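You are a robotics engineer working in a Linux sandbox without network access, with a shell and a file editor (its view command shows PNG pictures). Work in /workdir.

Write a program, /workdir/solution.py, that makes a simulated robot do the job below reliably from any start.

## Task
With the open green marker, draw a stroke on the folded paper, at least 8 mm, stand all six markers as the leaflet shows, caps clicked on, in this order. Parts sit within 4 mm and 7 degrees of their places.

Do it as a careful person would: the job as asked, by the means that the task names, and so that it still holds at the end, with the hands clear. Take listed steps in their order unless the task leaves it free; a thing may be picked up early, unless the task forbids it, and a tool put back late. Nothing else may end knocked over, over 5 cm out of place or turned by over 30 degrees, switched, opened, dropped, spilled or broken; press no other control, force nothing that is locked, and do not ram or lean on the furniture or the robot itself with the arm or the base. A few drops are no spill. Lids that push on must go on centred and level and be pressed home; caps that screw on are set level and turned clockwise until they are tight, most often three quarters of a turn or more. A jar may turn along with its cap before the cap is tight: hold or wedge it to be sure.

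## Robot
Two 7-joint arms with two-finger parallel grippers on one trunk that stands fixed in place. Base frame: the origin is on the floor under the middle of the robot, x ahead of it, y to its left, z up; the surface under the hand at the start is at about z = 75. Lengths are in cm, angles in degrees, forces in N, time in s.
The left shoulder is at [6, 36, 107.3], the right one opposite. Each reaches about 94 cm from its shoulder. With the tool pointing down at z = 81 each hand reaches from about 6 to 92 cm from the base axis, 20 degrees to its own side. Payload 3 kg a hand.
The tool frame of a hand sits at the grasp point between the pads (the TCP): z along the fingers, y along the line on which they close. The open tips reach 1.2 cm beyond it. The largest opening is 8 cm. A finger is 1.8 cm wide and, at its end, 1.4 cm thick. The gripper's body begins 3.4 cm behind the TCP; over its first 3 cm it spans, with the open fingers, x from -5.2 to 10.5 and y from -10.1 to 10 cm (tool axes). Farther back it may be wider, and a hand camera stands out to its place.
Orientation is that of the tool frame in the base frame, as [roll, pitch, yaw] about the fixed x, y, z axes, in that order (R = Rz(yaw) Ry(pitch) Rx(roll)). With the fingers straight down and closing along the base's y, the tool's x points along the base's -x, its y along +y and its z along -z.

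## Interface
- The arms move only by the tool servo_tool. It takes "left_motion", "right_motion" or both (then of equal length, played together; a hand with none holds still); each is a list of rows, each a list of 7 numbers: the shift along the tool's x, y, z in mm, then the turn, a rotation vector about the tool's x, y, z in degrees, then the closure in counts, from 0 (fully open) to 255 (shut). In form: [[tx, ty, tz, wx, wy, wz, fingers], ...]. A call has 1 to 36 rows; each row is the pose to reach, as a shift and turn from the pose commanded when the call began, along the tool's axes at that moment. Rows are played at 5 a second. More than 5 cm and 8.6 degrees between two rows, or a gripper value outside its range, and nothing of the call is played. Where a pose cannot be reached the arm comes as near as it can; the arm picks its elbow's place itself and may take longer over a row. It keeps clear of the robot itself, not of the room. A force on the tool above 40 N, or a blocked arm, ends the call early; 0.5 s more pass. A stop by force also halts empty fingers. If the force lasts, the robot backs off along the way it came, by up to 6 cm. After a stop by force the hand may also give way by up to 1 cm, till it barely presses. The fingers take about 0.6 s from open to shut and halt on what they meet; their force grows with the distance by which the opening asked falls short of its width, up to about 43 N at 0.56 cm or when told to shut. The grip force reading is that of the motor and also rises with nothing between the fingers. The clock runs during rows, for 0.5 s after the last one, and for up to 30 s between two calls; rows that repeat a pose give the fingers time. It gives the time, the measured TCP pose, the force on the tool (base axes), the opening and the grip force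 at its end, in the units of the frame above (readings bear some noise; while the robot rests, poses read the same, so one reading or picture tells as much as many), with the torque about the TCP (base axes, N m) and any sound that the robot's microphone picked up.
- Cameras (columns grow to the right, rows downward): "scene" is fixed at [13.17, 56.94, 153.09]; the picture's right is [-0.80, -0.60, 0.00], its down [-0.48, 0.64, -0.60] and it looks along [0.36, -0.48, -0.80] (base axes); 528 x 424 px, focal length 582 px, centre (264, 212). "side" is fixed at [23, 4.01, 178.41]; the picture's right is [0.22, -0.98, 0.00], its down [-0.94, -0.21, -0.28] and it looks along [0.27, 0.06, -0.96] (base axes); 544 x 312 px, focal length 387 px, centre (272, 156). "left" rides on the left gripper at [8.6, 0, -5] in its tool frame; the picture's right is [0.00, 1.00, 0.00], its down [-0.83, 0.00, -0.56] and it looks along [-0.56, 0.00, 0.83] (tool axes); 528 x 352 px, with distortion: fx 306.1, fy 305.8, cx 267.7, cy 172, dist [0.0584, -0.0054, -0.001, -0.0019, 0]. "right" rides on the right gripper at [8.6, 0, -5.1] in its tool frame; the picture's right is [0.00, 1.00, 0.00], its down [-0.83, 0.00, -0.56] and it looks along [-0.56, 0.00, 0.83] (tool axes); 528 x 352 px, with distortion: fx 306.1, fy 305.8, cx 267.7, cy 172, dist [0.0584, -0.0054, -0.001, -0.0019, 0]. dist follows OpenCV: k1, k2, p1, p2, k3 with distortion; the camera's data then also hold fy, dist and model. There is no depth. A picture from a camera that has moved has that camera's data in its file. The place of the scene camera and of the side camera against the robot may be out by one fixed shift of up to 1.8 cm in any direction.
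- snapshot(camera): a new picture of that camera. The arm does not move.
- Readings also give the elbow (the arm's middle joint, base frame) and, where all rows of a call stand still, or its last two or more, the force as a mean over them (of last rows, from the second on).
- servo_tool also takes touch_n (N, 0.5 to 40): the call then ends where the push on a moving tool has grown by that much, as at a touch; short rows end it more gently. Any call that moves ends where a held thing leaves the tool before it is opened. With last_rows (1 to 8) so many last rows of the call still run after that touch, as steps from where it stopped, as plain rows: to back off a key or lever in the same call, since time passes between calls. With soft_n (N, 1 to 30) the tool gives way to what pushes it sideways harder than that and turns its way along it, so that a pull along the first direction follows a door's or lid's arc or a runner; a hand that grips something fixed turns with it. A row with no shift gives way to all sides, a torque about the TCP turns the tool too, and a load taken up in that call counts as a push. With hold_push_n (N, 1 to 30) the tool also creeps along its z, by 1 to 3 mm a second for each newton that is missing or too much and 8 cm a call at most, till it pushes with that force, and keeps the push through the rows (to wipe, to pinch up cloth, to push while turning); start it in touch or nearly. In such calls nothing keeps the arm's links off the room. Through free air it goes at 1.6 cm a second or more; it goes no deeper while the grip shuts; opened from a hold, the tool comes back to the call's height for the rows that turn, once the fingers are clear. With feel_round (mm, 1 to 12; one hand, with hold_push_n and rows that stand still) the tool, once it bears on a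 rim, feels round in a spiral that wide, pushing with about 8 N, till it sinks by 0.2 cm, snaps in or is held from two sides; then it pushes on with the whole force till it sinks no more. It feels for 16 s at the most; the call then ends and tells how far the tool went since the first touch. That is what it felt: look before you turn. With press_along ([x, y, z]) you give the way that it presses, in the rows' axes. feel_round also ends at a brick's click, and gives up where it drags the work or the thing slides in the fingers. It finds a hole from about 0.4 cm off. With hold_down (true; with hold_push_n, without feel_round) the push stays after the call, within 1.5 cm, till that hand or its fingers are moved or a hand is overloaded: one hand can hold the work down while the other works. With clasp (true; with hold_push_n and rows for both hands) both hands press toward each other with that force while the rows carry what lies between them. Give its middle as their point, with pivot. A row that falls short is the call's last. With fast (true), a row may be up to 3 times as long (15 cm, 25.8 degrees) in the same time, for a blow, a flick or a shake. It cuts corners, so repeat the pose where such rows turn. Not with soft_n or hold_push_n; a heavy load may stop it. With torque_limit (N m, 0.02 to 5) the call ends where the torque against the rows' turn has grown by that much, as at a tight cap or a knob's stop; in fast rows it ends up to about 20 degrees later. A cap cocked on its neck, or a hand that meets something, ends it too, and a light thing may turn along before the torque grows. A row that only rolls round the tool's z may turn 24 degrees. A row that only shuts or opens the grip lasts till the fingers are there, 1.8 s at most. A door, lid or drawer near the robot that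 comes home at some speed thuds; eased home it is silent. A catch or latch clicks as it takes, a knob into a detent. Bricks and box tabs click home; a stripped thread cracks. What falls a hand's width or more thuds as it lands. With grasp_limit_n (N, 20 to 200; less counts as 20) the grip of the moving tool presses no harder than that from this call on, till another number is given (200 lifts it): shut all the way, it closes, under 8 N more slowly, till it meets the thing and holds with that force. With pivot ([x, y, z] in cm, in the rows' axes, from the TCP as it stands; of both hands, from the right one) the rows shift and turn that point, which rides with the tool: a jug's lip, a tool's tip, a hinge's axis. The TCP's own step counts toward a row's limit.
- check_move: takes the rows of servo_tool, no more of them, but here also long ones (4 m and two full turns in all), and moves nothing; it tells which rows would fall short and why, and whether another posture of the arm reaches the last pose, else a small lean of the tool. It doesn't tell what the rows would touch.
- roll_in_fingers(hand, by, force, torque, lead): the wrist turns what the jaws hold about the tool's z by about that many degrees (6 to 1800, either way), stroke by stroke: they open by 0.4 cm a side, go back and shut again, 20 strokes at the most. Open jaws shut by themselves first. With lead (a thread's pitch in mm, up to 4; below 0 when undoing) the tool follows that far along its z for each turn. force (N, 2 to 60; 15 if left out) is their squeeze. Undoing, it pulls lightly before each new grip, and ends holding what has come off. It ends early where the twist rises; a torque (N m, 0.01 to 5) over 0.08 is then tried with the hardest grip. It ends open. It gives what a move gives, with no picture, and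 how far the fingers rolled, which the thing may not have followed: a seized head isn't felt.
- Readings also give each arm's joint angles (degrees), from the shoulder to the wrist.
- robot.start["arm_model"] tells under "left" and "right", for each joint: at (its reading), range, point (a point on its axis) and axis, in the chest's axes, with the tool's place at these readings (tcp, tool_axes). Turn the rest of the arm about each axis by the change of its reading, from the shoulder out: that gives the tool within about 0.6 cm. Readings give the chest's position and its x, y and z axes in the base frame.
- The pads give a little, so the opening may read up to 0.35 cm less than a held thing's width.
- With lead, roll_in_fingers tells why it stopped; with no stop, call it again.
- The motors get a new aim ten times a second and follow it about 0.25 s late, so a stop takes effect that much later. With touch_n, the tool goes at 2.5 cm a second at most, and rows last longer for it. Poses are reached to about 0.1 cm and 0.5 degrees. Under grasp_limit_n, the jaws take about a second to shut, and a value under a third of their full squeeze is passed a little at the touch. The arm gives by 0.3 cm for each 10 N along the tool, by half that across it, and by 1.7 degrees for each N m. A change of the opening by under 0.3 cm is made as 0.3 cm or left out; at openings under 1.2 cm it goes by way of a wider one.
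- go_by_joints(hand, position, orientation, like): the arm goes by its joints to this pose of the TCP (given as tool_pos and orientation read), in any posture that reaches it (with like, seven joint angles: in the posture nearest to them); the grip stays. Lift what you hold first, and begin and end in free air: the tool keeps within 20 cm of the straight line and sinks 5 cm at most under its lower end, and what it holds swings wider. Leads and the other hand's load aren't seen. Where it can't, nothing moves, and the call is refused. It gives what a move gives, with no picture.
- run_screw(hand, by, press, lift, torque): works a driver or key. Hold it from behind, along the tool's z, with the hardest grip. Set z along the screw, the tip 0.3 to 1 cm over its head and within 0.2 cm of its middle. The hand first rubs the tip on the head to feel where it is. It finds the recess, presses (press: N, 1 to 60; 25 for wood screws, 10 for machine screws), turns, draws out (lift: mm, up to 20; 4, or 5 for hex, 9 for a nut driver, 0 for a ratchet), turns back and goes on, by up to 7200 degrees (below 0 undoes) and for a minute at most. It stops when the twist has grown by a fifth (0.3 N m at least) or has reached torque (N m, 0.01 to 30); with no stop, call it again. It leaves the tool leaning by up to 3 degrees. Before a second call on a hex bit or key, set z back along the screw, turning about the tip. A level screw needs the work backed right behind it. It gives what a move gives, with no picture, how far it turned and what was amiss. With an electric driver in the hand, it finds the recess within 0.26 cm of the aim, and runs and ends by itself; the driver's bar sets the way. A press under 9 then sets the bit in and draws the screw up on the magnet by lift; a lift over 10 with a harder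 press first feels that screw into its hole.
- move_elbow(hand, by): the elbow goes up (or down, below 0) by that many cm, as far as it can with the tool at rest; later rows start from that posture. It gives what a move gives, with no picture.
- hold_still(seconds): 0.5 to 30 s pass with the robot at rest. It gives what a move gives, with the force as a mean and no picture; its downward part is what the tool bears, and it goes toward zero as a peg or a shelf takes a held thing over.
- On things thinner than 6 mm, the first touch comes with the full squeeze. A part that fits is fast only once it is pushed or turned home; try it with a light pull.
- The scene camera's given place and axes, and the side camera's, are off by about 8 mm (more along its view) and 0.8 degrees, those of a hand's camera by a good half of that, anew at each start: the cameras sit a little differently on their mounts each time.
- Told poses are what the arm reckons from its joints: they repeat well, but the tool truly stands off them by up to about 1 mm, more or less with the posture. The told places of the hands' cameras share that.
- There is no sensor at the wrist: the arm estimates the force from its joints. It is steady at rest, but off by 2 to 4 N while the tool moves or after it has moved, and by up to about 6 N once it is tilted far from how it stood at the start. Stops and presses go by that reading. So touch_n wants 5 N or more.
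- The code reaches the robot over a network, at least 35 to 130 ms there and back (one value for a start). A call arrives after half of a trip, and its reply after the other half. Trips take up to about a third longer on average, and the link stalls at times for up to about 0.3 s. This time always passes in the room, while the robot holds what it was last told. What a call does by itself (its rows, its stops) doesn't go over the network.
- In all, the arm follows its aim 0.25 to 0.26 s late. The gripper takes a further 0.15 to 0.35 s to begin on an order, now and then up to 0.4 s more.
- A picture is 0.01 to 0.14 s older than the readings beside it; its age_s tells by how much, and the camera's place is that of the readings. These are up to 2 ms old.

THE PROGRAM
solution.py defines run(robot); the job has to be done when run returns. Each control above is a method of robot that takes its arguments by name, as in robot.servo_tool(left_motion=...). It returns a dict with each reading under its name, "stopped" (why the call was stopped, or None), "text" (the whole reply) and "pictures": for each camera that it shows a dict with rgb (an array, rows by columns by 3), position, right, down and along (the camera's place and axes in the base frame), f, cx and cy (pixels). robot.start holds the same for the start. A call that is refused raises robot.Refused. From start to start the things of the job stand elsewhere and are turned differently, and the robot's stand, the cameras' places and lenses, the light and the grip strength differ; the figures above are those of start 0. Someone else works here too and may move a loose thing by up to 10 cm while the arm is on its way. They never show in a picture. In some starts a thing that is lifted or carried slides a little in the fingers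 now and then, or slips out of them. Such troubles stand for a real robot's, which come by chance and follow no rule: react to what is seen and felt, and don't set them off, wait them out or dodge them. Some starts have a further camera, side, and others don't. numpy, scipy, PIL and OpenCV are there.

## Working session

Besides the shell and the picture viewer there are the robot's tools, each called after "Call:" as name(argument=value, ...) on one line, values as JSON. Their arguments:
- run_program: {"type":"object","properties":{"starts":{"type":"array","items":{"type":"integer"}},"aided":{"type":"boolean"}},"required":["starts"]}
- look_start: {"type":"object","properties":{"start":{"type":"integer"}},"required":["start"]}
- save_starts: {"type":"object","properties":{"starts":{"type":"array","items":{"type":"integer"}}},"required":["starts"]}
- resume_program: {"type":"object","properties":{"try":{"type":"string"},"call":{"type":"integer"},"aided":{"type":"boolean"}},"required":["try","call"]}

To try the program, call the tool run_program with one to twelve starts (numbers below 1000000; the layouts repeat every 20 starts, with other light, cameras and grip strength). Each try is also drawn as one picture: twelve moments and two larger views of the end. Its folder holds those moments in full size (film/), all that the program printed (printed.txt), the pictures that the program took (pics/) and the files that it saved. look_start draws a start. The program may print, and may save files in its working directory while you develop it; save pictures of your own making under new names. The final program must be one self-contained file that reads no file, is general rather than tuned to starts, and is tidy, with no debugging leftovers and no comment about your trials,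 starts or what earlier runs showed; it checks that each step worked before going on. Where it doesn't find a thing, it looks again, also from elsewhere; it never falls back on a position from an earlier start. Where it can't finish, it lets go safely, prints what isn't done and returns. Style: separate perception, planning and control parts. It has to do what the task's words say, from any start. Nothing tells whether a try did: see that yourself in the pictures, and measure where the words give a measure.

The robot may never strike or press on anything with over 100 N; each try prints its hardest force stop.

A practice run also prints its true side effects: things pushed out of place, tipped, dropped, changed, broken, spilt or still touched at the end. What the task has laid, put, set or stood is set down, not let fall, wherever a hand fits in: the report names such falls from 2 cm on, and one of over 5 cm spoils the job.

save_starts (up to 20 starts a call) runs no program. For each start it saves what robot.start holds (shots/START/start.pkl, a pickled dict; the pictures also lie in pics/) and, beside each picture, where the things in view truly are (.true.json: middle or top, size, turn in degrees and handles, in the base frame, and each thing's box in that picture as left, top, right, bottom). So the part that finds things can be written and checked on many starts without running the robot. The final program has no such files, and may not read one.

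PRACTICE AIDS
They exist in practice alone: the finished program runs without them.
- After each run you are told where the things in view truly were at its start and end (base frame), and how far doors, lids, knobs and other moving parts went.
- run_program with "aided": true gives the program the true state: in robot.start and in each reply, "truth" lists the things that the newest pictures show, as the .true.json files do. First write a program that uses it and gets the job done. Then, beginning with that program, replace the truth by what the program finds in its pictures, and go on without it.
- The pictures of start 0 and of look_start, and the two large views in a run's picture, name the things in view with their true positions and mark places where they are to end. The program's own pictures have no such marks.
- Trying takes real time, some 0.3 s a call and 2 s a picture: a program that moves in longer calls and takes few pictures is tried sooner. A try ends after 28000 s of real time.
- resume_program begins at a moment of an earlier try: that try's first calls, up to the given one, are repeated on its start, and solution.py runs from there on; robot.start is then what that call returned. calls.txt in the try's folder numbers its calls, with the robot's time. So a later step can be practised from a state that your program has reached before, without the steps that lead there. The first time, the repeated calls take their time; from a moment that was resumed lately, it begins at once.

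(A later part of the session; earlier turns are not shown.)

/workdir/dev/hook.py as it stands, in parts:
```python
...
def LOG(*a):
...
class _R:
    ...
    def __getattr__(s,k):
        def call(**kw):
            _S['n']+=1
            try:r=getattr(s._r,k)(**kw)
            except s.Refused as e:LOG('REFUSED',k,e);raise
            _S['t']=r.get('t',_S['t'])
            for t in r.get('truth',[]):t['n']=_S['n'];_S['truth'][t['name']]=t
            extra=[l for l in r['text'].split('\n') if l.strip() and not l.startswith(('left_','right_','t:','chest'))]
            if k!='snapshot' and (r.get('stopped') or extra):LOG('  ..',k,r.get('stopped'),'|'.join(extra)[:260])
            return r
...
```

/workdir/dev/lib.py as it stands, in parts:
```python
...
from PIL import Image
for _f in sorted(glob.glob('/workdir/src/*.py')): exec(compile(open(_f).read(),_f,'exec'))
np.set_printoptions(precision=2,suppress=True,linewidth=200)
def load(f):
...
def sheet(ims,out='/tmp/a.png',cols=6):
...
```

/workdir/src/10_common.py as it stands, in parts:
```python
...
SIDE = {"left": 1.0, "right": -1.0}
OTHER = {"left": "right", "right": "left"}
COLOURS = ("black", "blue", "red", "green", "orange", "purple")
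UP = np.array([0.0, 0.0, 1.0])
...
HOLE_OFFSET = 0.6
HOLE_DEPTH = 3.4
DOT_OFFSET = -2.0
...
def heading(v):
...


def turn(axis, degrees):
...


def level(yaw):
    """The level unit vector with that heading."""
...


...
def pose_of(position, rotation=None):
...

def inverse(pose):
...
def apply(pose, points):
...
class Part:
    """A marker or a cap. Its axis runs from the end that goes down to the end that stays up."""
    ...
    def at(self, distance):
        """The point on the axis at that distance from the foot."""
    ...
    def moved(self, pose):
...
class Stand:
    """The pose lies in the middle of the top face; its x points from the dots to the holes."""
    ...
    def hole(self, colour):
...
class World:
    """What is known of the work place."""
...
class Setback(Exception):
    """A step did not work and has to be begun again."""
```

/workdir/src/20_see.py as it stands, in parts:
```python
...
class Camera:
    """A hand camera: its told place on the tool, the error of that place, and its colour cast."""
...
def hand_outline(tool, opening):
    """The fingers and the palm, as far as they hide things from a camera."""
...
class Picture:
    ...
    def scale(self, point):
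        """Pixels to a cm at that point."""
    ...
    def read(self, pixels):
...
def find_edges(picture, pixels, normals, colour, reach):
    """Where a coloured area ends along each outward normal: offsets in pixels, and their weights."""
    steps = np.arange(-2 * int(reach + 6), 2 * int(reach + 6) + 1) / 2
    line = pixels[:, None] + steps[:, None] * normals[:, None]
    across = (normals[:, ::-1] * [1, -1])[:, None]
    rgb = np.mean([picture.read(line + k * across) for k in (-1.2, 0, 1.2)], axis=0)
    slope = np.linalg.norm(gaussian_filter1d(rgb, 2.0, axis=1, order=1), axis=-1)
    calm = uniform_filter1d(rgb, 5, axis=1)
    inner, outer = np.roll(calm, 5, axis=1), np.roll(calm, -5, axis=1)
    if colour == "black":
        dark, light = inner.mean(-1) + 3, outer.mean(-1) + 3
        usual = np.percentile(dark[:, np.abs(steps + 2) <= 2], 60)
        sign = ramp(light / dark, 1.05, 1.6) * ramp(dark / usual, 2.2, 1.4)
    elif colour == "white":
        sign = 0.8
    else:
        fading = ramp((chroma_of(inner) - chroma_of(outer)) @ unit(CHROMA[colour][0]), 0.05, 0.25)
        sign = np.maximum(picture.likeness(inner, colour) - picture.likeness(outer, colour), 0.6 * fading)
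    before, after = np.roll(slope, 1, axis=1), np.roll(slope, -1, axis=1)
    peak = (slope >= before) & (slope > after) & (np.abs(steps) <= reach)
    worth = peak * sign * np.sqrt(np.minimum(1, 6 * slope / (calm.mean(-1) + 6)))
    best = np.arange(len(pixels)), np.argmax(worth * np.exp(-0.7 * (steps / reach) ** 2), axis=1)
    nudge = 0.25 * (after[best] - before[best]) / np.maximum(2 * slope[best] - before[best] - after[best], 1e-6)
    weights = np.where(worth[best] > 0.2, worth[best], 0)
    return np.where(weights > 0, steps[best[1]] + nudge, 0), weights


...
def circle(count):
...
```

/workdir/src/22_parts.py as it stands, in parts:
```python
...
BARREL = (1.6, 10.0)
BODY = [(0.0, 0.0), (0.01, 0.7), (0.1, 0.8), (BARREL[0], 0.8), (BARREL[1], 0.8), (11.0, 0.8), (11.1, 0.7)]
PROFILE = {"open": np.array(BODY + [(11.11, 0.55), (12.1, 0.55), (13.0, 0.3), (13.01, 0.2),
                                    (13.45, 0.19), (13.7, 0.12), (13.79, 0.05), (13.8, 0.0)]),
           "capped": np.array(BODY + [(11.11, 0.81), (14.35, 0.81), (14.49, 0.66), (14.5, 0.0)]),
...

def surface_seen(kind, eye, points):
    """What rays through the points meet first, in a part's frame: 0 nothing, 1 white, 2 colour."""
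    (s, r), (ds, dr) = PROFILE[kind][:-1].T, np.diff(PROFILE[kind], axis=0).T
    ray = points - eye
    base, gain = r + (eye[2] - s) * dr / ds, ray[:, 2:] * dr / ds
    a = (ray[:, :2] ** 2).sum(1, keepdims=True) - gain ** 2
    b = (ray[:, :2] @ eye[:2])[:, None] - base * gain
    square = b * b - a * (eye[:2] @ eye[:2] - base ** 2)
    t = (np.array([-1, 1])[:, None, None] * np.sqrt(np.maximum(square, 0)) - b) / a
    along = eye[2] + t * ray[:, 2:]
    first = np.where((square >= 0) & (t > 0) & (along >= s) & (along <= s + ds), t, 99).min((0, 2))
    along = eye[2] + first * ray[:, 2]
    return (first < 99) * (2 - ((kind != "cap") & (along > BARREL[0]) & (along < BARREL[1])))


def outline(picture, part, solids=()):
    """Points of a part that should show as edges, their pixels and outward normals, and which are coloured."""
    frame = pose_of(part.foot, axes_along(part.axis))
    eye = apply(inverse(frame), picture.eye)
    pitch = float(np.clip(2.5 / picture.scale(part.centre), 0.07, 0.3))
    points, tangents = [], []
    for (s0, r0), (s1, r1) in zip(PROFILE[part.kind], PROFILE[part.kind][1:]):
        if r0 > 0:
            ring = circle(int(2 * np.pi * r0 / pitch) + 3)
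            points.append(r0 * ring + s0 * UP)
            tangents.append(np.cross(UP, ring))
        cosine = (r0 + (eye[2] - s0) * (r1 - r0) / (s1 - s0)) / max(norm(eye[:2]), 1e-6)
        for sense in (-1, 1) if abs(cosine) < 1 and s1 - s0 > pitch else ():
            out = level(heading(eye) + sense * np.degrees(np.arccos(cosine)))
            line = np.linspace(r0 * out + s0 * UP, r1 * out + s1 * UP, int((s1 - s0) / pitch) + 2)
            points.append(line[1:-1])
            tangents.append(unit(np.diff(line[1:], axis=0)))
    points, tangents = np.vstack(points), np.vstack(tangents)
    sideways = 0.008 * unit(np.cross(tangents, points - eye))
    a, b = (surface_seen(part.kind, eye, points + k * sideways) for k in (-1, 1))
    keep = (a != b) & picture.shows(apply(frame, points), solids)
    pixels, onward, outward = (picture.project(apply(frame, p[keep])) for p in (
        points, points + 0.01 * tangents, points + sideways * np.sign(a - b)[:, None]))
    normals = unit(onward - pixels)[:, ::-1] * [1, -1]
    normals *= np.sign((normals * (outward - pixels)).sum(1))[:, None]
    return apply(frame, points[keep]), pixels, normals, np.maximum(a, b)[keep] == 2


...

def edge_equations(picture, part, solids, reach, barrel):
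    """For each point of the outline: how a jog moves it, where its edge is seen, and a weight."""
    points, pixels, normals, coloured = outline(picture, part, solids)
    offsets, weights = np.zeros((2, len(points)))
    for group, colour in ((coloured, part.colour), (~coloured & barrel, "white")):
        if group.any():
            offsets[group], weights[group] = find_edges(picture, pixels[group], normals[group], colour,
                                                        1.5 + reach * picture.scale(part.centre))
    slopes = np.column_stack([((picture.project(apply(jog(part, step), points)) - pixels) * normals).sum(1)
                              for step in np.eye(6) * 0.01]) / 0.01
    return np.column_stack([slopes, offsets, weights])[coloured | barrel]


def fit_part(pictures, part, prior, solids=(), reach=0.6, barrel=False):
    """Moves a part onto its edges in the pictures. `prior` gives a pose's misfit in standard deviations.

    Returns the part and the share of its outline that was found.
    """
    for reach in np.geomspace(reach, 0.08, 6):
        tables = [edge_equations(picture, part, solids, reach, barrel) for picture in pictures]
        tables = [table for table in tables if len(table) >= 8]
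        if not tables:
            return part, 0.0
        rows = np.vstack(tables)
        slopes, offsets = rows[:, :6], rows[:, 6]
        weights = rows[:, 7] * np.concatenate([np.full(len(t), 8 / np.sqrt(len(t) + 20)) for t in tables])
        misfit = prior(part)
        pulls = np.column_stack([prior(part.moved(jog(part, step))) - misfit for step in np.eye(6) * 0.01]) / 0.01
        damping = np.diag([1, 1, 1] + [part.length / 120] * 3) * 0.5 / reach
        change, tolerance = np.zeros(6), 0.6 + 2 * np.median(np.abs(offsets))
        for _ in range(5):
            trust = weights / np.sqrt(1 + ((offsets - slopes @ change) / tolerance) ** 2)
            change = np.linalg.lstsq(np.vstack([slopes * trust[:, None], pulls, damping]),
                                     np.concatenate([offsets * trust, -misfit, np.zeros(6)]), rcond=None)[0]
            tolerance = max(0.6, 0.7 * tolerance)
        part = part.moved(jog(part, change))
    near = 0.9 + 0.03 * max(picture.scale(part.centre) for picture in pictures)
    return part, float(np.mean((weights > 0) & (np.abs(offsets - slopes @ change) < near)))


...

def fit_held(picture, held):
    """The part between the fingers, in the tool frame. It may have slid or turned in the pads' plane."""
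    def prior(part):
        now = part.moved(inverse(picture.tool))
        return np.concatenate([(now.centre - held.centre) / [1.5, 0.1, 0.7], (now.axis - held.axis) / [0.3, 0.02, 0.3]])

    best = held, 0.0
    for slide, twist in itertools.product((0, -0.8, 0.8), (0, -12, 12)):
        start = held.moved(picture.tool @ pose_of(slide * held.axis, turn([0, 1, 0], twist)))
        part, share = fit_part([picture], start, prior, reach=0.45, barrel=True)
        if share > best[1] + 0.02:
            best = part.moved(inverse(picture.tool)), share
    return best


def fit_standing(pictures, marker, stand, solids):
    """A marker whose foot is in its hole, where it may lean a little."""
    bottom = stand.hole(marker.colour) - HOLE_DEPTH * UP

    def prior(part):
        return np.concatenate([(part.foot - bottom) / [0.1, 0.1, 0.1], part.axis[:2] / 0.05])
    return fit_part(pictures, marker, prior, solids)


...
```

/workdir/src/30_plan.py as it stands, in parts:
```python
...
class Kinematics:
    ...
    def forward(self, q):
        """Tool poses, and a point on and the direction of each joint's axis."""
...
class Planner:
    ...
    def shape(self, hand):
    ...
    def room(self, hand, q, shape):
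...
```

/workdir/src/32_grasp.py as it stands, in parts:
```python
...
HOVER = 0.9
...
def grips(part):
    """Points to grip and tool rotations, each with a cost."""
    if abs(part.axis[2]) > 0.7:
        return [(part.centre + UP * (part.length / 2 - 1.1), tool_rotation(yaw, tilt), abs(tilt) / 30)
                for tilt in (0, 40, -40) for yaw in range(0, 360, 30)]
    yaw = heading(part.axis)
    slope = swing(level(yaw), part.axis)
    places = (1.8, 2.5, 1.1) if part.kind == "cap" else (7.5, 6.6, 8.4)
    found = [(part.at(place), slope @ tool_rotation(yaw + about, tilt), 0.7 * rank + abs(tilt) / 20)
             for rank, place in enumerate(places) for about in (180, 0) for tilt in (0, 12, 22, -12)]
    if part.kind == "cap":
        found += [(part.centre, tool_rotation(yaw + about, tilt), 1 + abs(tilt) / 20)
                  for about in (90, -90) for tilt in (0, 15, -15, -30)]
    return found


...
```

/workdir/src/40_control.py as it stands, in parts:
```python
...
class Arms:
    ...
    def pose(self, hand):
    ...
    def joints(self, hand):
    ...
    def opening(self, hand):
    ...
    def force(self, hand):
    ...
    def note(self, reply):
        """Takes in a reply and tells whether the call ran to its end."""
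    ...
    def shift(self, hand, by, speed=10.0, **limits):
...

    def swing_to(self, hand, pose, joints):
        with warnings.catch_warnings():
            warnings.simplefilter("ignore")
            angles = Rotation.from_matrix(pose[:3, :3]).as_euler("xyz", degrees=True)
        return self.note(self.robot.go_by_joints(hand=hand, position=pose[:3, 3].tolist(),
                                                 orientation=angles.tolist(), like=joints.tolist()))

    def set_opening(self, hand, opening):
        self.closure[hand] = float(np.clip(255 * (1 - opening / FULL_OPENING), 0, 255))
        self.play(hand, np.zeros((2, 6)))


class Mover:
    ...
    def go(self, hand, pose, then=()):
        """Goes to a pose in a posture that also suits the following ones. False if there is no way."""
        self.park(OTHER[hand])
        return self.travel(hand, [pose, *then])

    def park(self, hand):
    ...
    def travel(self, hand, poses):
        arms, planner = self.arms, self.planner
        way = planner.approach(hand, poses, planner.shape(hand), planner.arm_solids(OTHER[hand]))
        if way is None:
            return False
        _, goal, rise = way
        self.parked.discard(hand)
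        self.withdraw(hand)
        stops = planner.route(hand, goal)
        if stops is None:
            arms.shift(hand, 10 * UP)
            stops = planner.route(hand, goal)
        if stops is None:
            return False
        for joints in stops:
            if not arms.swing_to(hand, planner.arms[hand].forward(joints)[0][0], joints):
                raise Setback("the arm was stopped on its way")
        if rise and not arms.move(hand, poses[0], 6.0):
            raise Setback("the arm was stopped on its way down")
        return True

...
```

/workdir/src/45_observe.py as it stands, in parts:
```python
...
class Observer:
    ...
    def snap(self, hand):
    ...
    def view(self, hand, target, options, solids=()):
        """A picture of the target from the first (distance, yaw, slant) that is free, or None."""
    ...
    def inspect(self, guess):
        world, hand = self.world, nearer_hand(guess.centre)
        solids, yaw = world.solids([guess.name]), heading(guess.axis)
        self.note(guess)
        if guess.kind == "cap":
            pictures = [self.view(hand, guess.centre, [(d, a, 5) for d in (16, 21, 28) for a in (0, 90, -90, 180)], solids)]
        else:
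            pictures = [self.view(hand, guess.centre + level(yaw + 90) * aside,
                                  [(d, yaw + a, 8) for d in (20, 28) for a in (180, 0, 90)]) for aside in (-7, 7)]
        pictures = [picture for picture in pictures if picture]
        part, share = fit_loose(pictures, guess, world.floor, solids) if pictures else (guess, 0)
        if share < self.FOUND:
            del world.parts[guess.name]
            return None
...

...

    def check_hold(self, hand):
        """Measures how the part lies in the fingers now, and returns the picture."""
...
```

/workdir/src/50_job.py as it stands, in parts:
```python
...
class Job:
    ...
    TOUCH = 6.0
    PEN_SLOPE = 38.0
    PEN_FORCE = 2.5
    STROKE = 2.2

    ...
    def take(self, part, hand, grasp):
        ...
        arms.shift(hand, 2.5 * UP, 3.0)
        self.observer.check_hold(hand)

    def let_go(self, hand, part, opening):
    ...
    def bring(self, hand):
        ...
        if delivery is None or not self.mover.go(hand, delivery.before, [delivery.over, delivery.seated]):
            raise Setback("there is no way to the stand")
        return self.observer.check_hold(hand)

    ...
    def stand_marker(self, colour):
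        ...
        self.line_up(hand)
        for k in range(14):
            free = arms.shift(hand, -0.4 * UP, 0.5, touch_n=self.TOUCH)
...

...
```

```bash
cd /workdir; wc -l src/*; cut -c1-230 runs/006_start0/debug.txt | grep -v '^    \s*[~^]' | head -100; tail -5 runs/006_start0/calls.txt | cut -c1-300
```

```text
  231 src/10_common.py
  282 src/20_see.py
  211 src/22_parts.py
   78 src/24_flat.py
  235 src/30_plan.py
  184 src/32_grasp.py
  134 src/40_control.py
  197 src/45_observe.py
  206 src/50_job.py
 1758 total
   0    0.0 p-1 > find_stand left
   7    9.1 p1 > find_stand right
  35   44.9 p10 calibrate right True [57.91  0.94 80.16] -0.30 [-0.1  -0.37  0.56] [ 0.03 -0.04]
  35   44.9 p10 > find_stand left
  64   84.0 p19 calibrate left True [57.98  1.   80.09] 0.01 [-0.02  0.2   0.17] [ 0.04 -0.03]
  64   84.0 p19 > draw
  64   84.0 p19 > find_paper
  67   89.5 p20 > find green marker
  76  101.1 p23     fit_loose 0.97
  76  101.1 p23 inspect <green marker [42.28 21.94 77.19] [1.0, -0.0, 0.005]> -> <green marker [42.33 21.99 77.42] [1.0, -0.0, -0.0]> err [-0.07 -0.01 -0.08] tilt 90.0/90 yaw -0/0.0
  76  101.1 p23 > take <green marker [42.33 21.99 77.42] [1.0, -0.0, -0.0]> left G(<green marker [-0.6  0.   0. ] [1.0, -0.0, -0.0]> open 3.3 cost 0.4)
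  77  103.2 p23   .. servo_tool None left joints allow a turn about the tool's z of: [140.0, -60.0]
  80  107.5 p24 pre green marker [-0.01  0.03  0.02] 0.86
  81  110.4 p24   .. servo_tool None left joints allow a turn about the tool's z of: [100.0, -330.0]
  82  111.6 p24   .. servo_tool None left joints allow a turn about the tool's z of: [100.0, -330.0]
  83  113.0 p24   .. servo_tool None left joints allow a turn about the tool's z of: [100.0, -330.0]
  84  114.1 p24 gripped <green marker [-0.6 -0.  -0. ] [1.0, -0.0, -0.001]> 1.46
  85  116.0 p24   .. servo_tool None left joints allow a turn about the tool's z of: [100.0, -330.0]
  87  117.1 p25     fit_held 0.86
  87  117.1 p25 hold green marker [-0.61 -0.02 -0.25] lean -3.2 side 0.0 foot [-7.5  -0.03 -0.64] w 1.46 err [-0.06  0.04  0.22] tilt 93.3/90 yaw -0/0.0
  87  117.1 p25 > lay_down left
  88  119.5 p25   .. servo_tool None left joints allow a turn about the tool's z of: [100.0, -320.0]
  90  124.0 p25   .. servo_tool None left joints allow a turn about the tool's z of: [110.0, -320.0]
  91  125.2 p25   .. servo_tool None left joints allow a turn about the tool's z of: [110.0, -320.0]
  93  128.3 p25   .. servo_tool None left joints allow a turn about the tool's z of: [110.0, -310.0]
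  94  130.0 p25   .. servo_tool None left joints allow a turn about the tool's z of: [110.0, -310.0]
  94  130.0 p25 > find green marker
 103  143.2 p28     fit_loose 0.95
 103  143.2 p28 inspect <green marker [42.12 15.09 76.66] [1.0, 0.007, 0.009]> -> <green marker [42.1  15.08 76.59] [1.0, 0.004, -0.001]> err [-0.1  -0.02 -0.11] tilt 90.0/90 yaw 0/0.0
 103  143.2 p28 > take <green marker [42.1  15.08 76.59] [1.0, 0.004, -0.001]> left G(<green marker [-0.6   0.    0.65] [1.0, 0.0, 0.0]> open 3.3 cost 0.2)
 104  145.6 p28   .. servo_tool None left joints allow a turn about the tool's z of: [140.0, -190.0]
 107  149.7 p29 pre green marker [-0.08  0.02  0.04] 0.82
 108  152.6 p29   .. servo_tool None left joints allow a turn about the tool's z of: [110.0, -320.0]
 109  153.8 p29   .. servo_tool None left joints allow a turn about the tool's z of: [110.0, -320.0]
 110  155.1 p29   .. servo_tool None left joints allow a turn about the tool's z of: [110.0, -320.0]
 111  156.2 p29 gripped <green marker [-0.57  0.    0.62] [1.0, 0.0, -0.001]> 1.46
 112  158.2 p29   .. servo_tool None left joints allow a turn about the tool's z of: [110.0, -310.0]
 114  159.2 p30     fit_held 0.85
 114  159.2 p30 hold green marker [-0.59 -0.01  0.39] lean -2.3 side -0.0 foot [-7.48 -0.01  0.12] w 1.46 err [-0.08  0.05  0.13] tilt 92.4/90 yaw 0/0.0
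 118  164.0 p31     fit_held 0.81
 118  164.0 p31 hold green marker [-0.44 -0.01  0.59] lean 2.7 side 0.0 foot [-7.33 -0.01  0.92] w 1.46 err [ 0.    0.03 -0.08] tilt 123.2/126 yaw -0/0.0
 118  164.0 p31     is_paper True
 119  166.9 p31   .. servo_tool None left joints allow a turn about the tool's z of: [110.0, -290.0]
 120  168.1 p31   .. servo_tool None left joints allow a turn about the tool's z of: [110.0, -290.0]
 121  169.3 p31   .. servo_tool None left joints allow a turn about the tool's z of: [110.0, -290.0]
 122  170.4 p31   .. servo_tool None left joints allow a turn about the tool's z of: [110.0, -290.0]
 123  172.0 p31   .. servo_tool None left joints allow a turn about the tool's z of: [100.0, -290.0]
 124  173.2 p31   .. servo_tool None left joints allow a turn about the tool's z of: [100.0, -290.0]
 124  173.2 p31 pen [42.98  1.09 76.3 ] [-1.2  0.4  2.2]
 125  174.3 p31   .. servo_tool None left joints allow a turn about the tool's z of: [100.0, -290.0]
 125  174.3 p31 pen [42.99  1.09 76.24] [-1.   0.4  2.4]
 126  175.5 p31   .. servo_tool None left joints allow a turn about the tool's z of: [100.0, -290.0]
 126  175.5 p31 pen [42.99  1.09 76.25] [-1.1  0.5  2.1]
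 127  176.7 p31   .. servo_tool None left joints allow a turn about the tool's z of: [100.0, -290.0]
 127  176.7 p31 pen [42.99  1.09 76.12] [-0.8  0.1  2.3]
 128  177.9 p31   .. servo_tool None left joints allow a turn about the tool's z of: [100.0, -290.0]
 128  177.9 p31 pen [42.98  1.09 76.12] [-0.7  0.1  2.4]
 129  179.0 p31   .. servo_tool None left joints allow a turn about the tool's z of: [100.0, -290.0]
 129  179.0 p31 pen [42.99  1.09 76.07] [-1.1  0.   4.2]
 130  180.2 p31   .. servo_tool None left joints allow a turn about the tool's z of: [100.0, -290.0]
 130  180.2 p31 pen [42.99  1.08 76.09] [-2.2  0.5  6.3]
 131  183.4 p31   .. servo_tool None left joints allow a turn about the tool's z of: [110.0, -290.0]
 131  183.4 p31 pen [40.78  1.04 76.02] [-1.   1.4  3.6]
 132  185.0 p31   .. servo_tool None left joints allow a turn about the tool's z of: [110.0, -290.0]
 133  187.7 p31   .. servo_tool None left joints allow a turn about the tool's z of: [100.0, -290.0]
 135  188.8 p32     fit_held 0.90
 135  188.8 p32 hold green marker [-0.44 -0.01  0.58] lean 3.5 side -0.1 foot [-7.32  0.    1.01] w 1.46 err [ 0.02 -0.02 -0.13] tilt 127.3/130 yaw 0/0.0
 135  188.8 p32     stroke_length 2.01
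 135  188.8 p32 stroke 2.01
 135  188.8 p32 > stand_marker green
 135  188.8 p32 > bring left
 136  191.5 p32   .. servo_tool None left joints allow a turn about the tool's z of: [100.0, -300.0]
 140  197.5 p33     fit_held 0.96
 140  197.5 p33 hold green marker [-0.53 -0.01  0.49] lean 1.1 side -0.0 foot [-7.43 -0.01  0.62] w 1.46 err [-0.08  0.02 -0.03] tilt 2.7/3 yaw 0/0.0
 140  197.5 p33 stand [ 0.   -0.02 -0.01]
 141  202.1 p33   .. servo_tool None left joints allow a turn about the tool's z of: [190.0, -160.0]
 142  203.2 p33   .. servo_tool None left joints allow a turn about the tool's z of: [190.0, -160.0]
 143  204.4 p33   .. servo_tool None left joints allow a turn about the tool's z of: [190.0, -160.0]
 145  205.5 p34     fit_held 0.95
 145  205.5 p34 hold green marker [-0.54 -0.02  0.49] lean 0.9 side 0.0 foot [-7.44 -0.02  0.6 ] w 1.46 err [-0.1   0.02 -0.01] tilt 0.4/0 yaw -4/0.0
 146  207.8 p34   .. servo_tool None left joints allow a turn about the tool's z of: [190.0, -160.0]
 146  207.8 p34 in [0.   0.01 0.49] [ 3.6  0.5 -2.3] None
 147  209.7 p34   .. servo_tool None left joints allow a turn about the tool's z of: [200.0, -160.0]
 147  209.7 p34 in [-0.03  0.02  0.07] [ 3.9  0.  -1.6] None
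 148  211.5 p34   .. servo_tool None left joints allow a turn about the tool's z of: [200.0, -160.0]
 148  211.5 p34 in [ 0.    0.05 -0.25] [ 3.2  0.2 -2.4] None
 149  213.3 p34   .. servo_tool None left joints allow a turn about the tool's z of: [200.0, -160.0]
 149  213.3 p34 in [-0.03  0.02 -0.66] [ 3.2  0.6 -1.8] None
 150  215.1 p34   .. servo_tool None left joints allow a turn about the tool's z of: [200.0, -160.0]
 150  215.1 p34 in [-0.02  0.01 -1.08] [ 4.1 -0.2 -1.2] None
 151  216.8 p34   .. servo_tool None left joints allow a turn about the tool's z of: [200.0, -160.0]
 151  216.8 p34 in [-0.02  0.03 -1.45] [ 3.9  0.1 -1.9] None
 152  218.6 p34   .. servo_tool None left joints allow a turn about the tool's z of: [200.0, -160.0]
 152  218.6 p34 in [-0.01  0.04 -1.94] [ 3.7  0.1 -1.5] None
 153  220.4 p34   .. servo_tool None left joints allow a turn about the tool's z of: [200.0, -160.0]
 153  220.4 p34 in [-0.01  0.03 -2.29] [ 3.7 -0.5 -1.7] None
 154  222.1 p34   .. servo_tool None left joints allow a turn about the tool's z of: [200.0, -160.0]
 154  222.1 p34 in [ 0.03 -0.01 -2.76] [ 3.  -0.5 -2.4] None
 155  224.1 p34   .. servo_tool None left joints allow a turn about the tool's z of: [200.0, -160.0]
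 155  224.1 p34 in [ 0.02 -0.02 -3.05] [ 2.8 -0.6 -0.4] None
168 241.0 s snapshot
169 244.1 s go_by_joints
170 245.6 s go_by_joints
171 246.7 s hold_still
172 246.8 s snapshot
```

View /workdir/runs/006_start0/film.png

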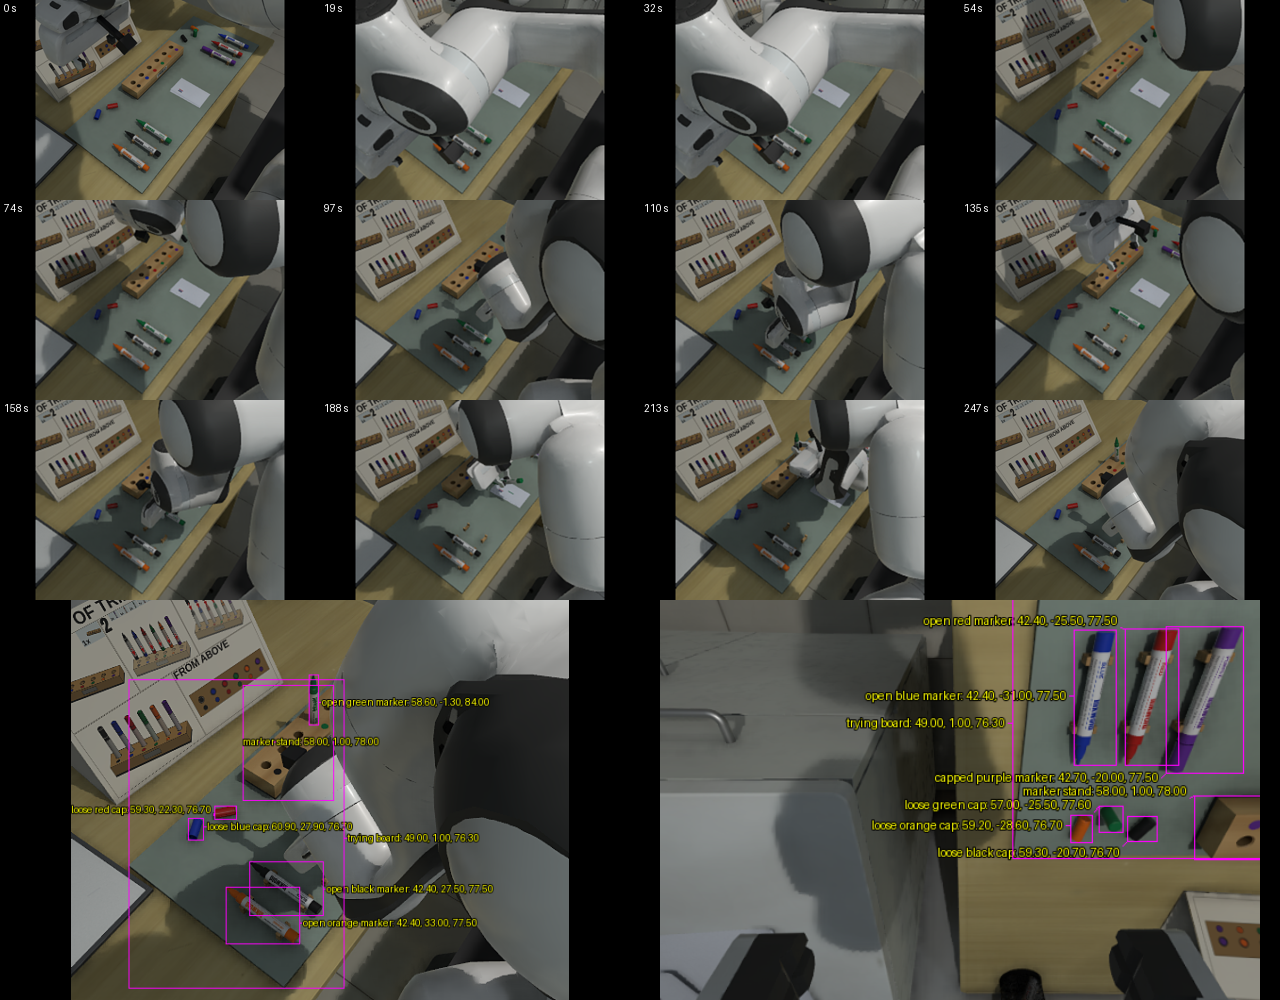

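```bash
cd /workdir && sed -i "s/l.startswith(('left_','right_','t:','chest'))/l.startswith(('left_','right_','t:','chest','left joints allow','right joints allow'))/" dev/hook.py && cat >> dev/lib.py <<'E'
def load2(r):
    D=pickle.load(open(f'/workdir/runs/{r}/log2.pkl','rb'));cams={h:Camera(**c) for h,c in D['cams'].items()}
    for d in D['pics']:
        d['P']=Picture(d['pic'],cams[d['cam']],d['opening']);d['held']=d['held'] and Part(**d['held']);d['parts']={n:Part(**p) for n,p in d['parts'].items()}
        d['W']=World(floor=d['floor'],stand=None if d['stand'] is None else Stand(d['stand'],COLOURS),parts=d['parts'])
    return D['pics']
def show(P,part=None,k=1,solids=(),barrel=True,reach=.1):
    im=cv2.resize(P.rgb,None,fx=k,fy=k,interpolation=cv2.INTER_CUBIC);im=np.ascontiguousarray((255*(im.clip(0)/np.percentile(im,99)).clip(0,1)**.7).astype('uint8'))
    if part is not None:
        pts,pix,nrm,col=outline(P,part,solids);t=edge_equations(P,part,solids,reach,True)
        for p,n,r in zip(pix,nrm,t):
            cv2.circle(im,tuple(((p+.5)*k-.5).round().astype(int).tolist()),1 if k>1.5 else 0,(255,255,0),-1)
            if r[7] and k>1.5:cv2.circle(im,tuple(((p+r[6]*n+.5)*k-.5).round().astype(int).tolist()),1,(255,0,255),-1)
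    return im
E
grep -v 'joints allow' runs/006_start0/debug.txt | sed -n '58,75p' | cut -c1-200; cat > /tmp/x.py <<'E'
import sys;sys.path.insert(0,'dev')
from lib import *
L=load2('006_start0');ims=[]
for i,h in((25,[-.57,0,-.03]),(30,[-.5,0,.52]),(31,[-.5,0,.52]),(34,None)):
    d=L[i];P=d['P'];held=d['held'] if h is None else replace(d['held'],centre=np.array(h),axis=level(0))
    ims.append(show(P,held.moved(P.tool),3)[:,200*3:340*3])
sheet(ims,cols=4)
E
python3 /tmp/x.py
```

```text
 158  226.5 p35     fit_held 0.92
 158  226.5 p35 hold green marker [-0.52 -0.02  0.5 ] lean 1.3 side 0.1 foot [-7.42 -0.02  0.66] w 1.46 err [ 0.    0.03 -0.05] tilt 0.4/0 yaw 138/0.0
 164  234.9 p36 > stand_marker black
 164  234.9 p36 > find black marker
 173  246.7 p38 REFUSED go_by_joints it found no way there; nothing moved
 173  246.7 p38 Traceback (most recent call last):
  File "solution.py", line 1837, in run
    try:_run(_R(robot))
        ~~~~^^^^^^^^^^^
  File "solution.py", line 1766, in run
    job.stand_marker(colour)
    ~~~~~~~~~~~~~~~~^^^^^^^^
  File "solution.py", line 1802, in g
    try:r=f(self,*a,**k)
          ~^^^^^^^^^^^^^
  File "solution.py", line 1715, in stand_marker
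    hand = self.fetch(colour + " marker")
  File "solution.py", line 1595, in fetch
```

View /tmp/a.png

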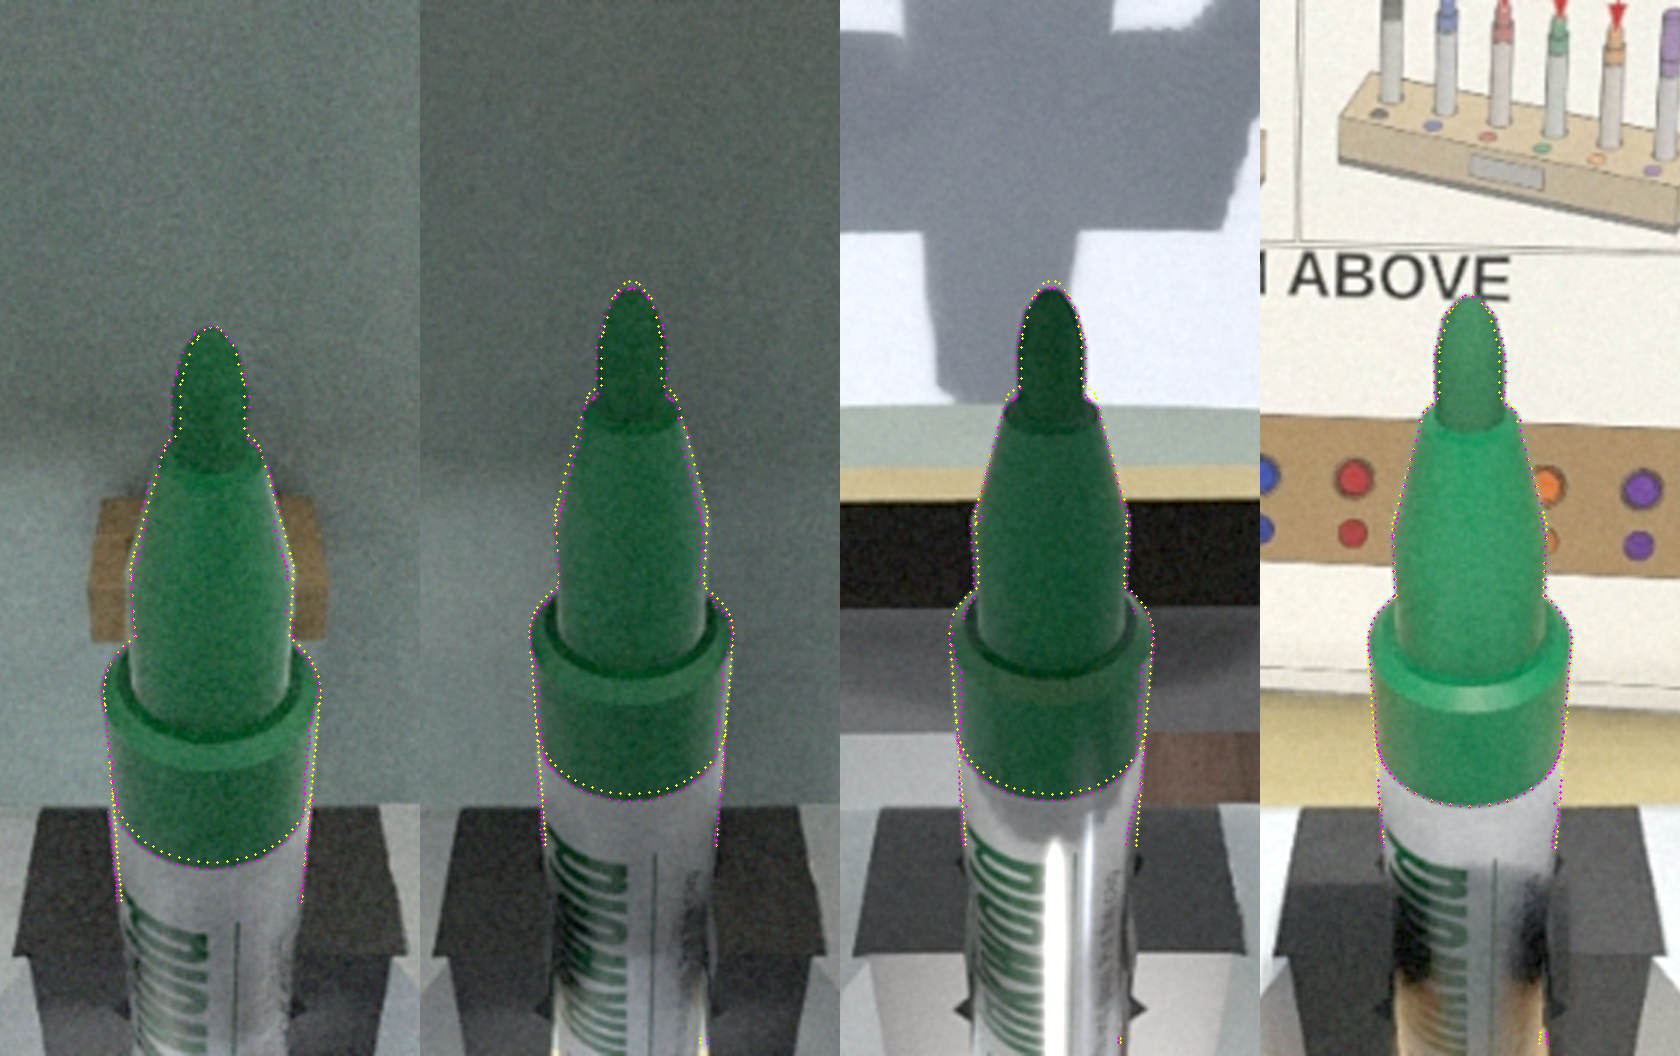

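```bash
cd /workdir && python3 - <<'E'
def sub(f,a,b,c=1):
    s=open('/workdir/src/'+f).read();assert s.count(a)>=1,(f,a);open('/workdir/src/'+f,'w').write(s.replace(a,b))
def between(f,a,b,new):
    s=open('/workdir/src/'+f).read();i=s.index(a);j=s.index(b,i) if b else len(s);open('/workdir/src/'+f,'w').write(s[:i]+new+s[j:])
open('/workdir/dev/ed.py','w').write('''def sub(f,a,b):
    s=open('/workdir/src/'+f).read();assert s.count(a)>=1,(f,a);open('/workdir/src/'+f,'w').write(s.replace(a,b))
def between(f,a,b,new):
    s=open('/workdir/src/'+f).read();i=s.index(a);j=s.index(b,i) if b else len(s);open('/workdir/src/'+f,'w').write(s[:i]+new+s[j:])
''')
sub('10_common.py','HOLE_DEPTH = 3.4','HOLE_DEPTH = 3.0')
sub('22_parts.py','''(13.0, 0.3), (13.01, 0.2),
                                    (13.45, 0.19), (13.7, 0.12), (13.79, 0.05)''','''(12.99, 0.3), (13.0, 0.22),
                                    (13.4, 0.21), (13.68, 0.13), (13.79, 0.05)''')
between('22_parts.py','def fit_held(','def fit_standing(','''def fit_held(picture, tool, held, spread, solids=(), search=True):
    """The part between a tool's fingers, in that tool's frame, and the share of its outline found.

    `spread` tells how far it may have slid along itself and across, and turned, in the pads' plane.
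    """
    pivot = -held.foot @ held.axis
    axes = np.array([held.axis, np.cross(held.axis, [0, 1, 0]), [0, 1, 0]])

    def prior(part):
        now = part.moved(inverse(tool))
        return np.concatenate([axes @ (now.at(pivot) - held.at(pivot)) / [spread[0], spread[1], 0.08],
                               np.degrees(axes[1:] @ now.axis) / [spread[2], 0.5]])

    best = held, 0.0
    for slide, twist in itertools.product((0, -0.8, 0.8), (0, -10, 10)) if search else [(0, 0)]:
        start = held.moved(tool @ pose_of(slide * held.axis, turn([0, 1, 0], twist)))
        part, share = fit_part([picture], start, prior, solids, 0.5)
        if share > best[1] + 0.04:
            best = part.moved(inverse(tool)), share
    return best


''')
sub('22_parts.py','''def edge_equations(picture, part, solids, reach, barrel):
    """For each point of the outline: how a jog moves it, where its edge is seen, and a weight."""
    points, pixels, normals, coloured = outline(picture, part, solids)
    offsets, weights = np.zeros((2, len(points)))
    for group, colour in ((coloured, part.colour), (~coloured & barrel, "white")):
        if group.any():
            offsets[group], weights[group] = find_edges(picture, pixels[group], normals[group], colour,
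                                                        1.5 + reach * picture.scale(part.centre))
''','''def edge_equations(picture, part, solids, reach):
    """For each point of the outline: how a jog moves it, where its edge is seen, and a weight."""
    points, pixels, normals = outline(picture, part, solids)
    if not len(points):
        return []
    offsets, weights = find_edges(picture, pixels, normals, part.colour, 1.5 + reach * picture.scale(part.centre))
''')
sub('22_parts.py','[slopes, offsets, weights])[coloured | barrel]','[slopes, offsets, weights])')
sub('22_parts.py',', reach=0.6, barrel=False)',', reach=0.6)');sub('22_parts.py','solids, reach, barrel)','solids, reach)')
sub('22_parts.py','''    return apply(frame, points[keep]), pixels, normals, np.maximum(a, b)[keep] == 2''','''    return apply(frame, points[keep]), pixels, normals''')
sub('22_parts.py','"""Points of a part that should show as edges, their pixels and outward normals, and which are coloured."""','"""Points on the edges of a part\'s coloured areas, their pixels, and the outward normals there."""')
sub('22_parts.py','''def surface_seen(kind, eye, points):
    """What rays through the points meet first, in a part's frame: 0 nothing, 1 white, 2 colour."""''','''def meets_colour(kind, eye, points):
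    """Which rays from the eye through the points first meet a part where it is coloured, in its frame."""''')
sub('22_parts.py','''    return (first < 99) * (2 - ((kind != "cap") & (along > BARREL[0]) & (along < BARREL[1])))''','''    return (first < 99) & ((kind == "cap") | (along < BARREL[0]) | (along > BARREL[1]))''')
sub('22_parts.py','surface_seen(','meets_colour(');sub('22_parts.py','np.sign(a - b)[:, None]','np.where(a, 1, -1)[:, None]')
sub('20_see.py','''    elif colour == "white":
        sign = 0.8
''','')
between('40_control.py','        return self.note(self.robot.go_by_joints(','    def set_opening','''        try:
            reply = self.robot.go_by_joints(hand=hand, position=pose[:3, 3].tolist(),
                                            orientation=angles.tolist(), like=joints.tolist())
        except self.robot.Refused:
            return False
        if not self.note(reply):
            raise Setback("the arm was stopped on its way")
        return True

''')
sub('40_control.py','''    def swing_to(self, hand, pose, joints):
''','''    def swing_to(self, hand, pose, joints):
        """Goes by the joints. False if the robot finds no way."""
''')
between('40_control.py','        if stops is None:\n            return False','        if rise and not','''        if stops is None or not all(arms.swing_to(hand, planner.arms[hand].forward(q)[0][0], q) for q in stops):
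            return False
''')
sub('40_control.py','''        self.park(OTHER[hand])
''','''        if self.arms.held[OTHER[hand]] is None:
            self.park(OTHER[hand])
''')
sub('40_control.py','''        if way is None:
            return False''','''        if way is None or planner.room(hand, way[1], planner.shape(hand))[0] < 0.4:
            return False''')
sub('45_observe.py','[(d, yaw + a, 8) for d in (20, 28) for a in (180, 0, 90)]','[(d, a, 8) for d in (20, 28) for a in (0, 90, 180)]')
between('45_observe.py','    def check_hold(',None,'''    def check_hold(self, hand, spread=(1.0, 0.02, 15.0)):
        """Sees with the hand's own camera where the part lies in the fingers now, and returns the picture."""
        picture = self.snap(hand)
        held = self.arms.held[hand]
        if self.arms.opening(hand) < 1.0:
            raise Setback("the %s slipped out of the fingers" % held.name)
        if abs(held.axis[1]) < 0.7:
            held, share = fit_held(picture, picture.tool, held, spread)
            if share > 0.4:
                self.arms.held[hand] = held
        return picture

    def measure_hold(self, hand):
        """As check_hold, after the other hand has seen from the side how the part leans."""
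        arms, world = self.arms, self.world
        tool, held = arms.pose(hand), arms.held[hand]
        yaw = heading(tool[:3, 1] * tool[1, 1] * SIDE[hand])
        options = [(distance, yaw + aside, slant) for distance in (29, 36) for slant in (72, 60) for aside in (0, -20, 20)]
        picture = self.view(OTHER[hand], apply(tool, held.centre), options, world.solids())
        if picture:
            solids = world.solids() + hand_outline(tool, arms.opening(hand))
            held, share = fit_held(picture, tool, held, (1.0, 0.5, 15.0), solids)
            LOG("side", held)
            if share > self.FOUND:
                arms.held[hand] = held
                return self.check_hold(hand, (0.1, 0.1, 0.05))
        return self.check_hold(hand)
''')
sub('50_job.py','''            raise Setback("there is no way to the stand")
        return self.observer.check_hold(hand)''','''            raise Setback("there is no way to the stand")
        return self.observer.measure_hold(hand)''')
sub('50_job.py','PEN_SLOPE = 38.0','PEN_SLOPE = 32.0');sub('50_job.py','PEN_FORCE = 2.5','PEN_FORCE = 1.6')
sub('32_grasp.py','''0.7 * rank + abs(tilt) / 20)
             for rank, place in enumerate(places) for about in (180, 0) for tilt in (0, 12, 22, -12)]''','''0.7 * rank + abs(tilt - 5) / 15)
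             for rank, place in enumerate(places) for about in (180, 0) for tilt in (5, 0, 13, 22, -12)]''')
between('50_job.py','        for k in range(14):','        self.observer.check_hold(hand)\n        self.let_go','''        for depth, speed in ((HOVER + 1.0, 0.5), (HOLE_DEPTH - 1.3, 1.5), (0.6, 0.4)):
            free = arms.shift(hand, -depth * UP, speed, touch_n=self.TOUCH)
            LOG("in", arms.held[hand].moved(arms.pose(hand)).foot - world.stand.hole(colour), arms.force(hand), arms.reading["stopped"])
            if not free:
                break
''')
E
sed -i 's/pts,pix,nrm,col=outline/pts,pix,nrm=outline/; s/edge_equations(P,part,solids,reach,True)/edge_equations(P,part,solids,reach)/' dev/lib.py
grep -v 'joints allow' runs/006_start0/debug.txt | sed -n '55,57p' | cut -c1-400; dev/build.sh dev/hook.py; python3 -c "import solution"
```

```text
 154  222.1 p34 in [ 0.03 -0.01 -2.76] [ 3.  -0.5 -2.4] None
 155  224.1 p34 in [ 0.02 -0.02 -3.05] [ 2.8 -0.6 -0.4] None
 156  225.5 p34 in [ 0.01 -0.02 -3.05] [ 2.8 -0.6 -1.1] stopped in row 4 (left hand): the force on the tool changed by as much as was asked; the commanded pose now lies on the row's line, as far along as the tool got
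1864 solution.py
```

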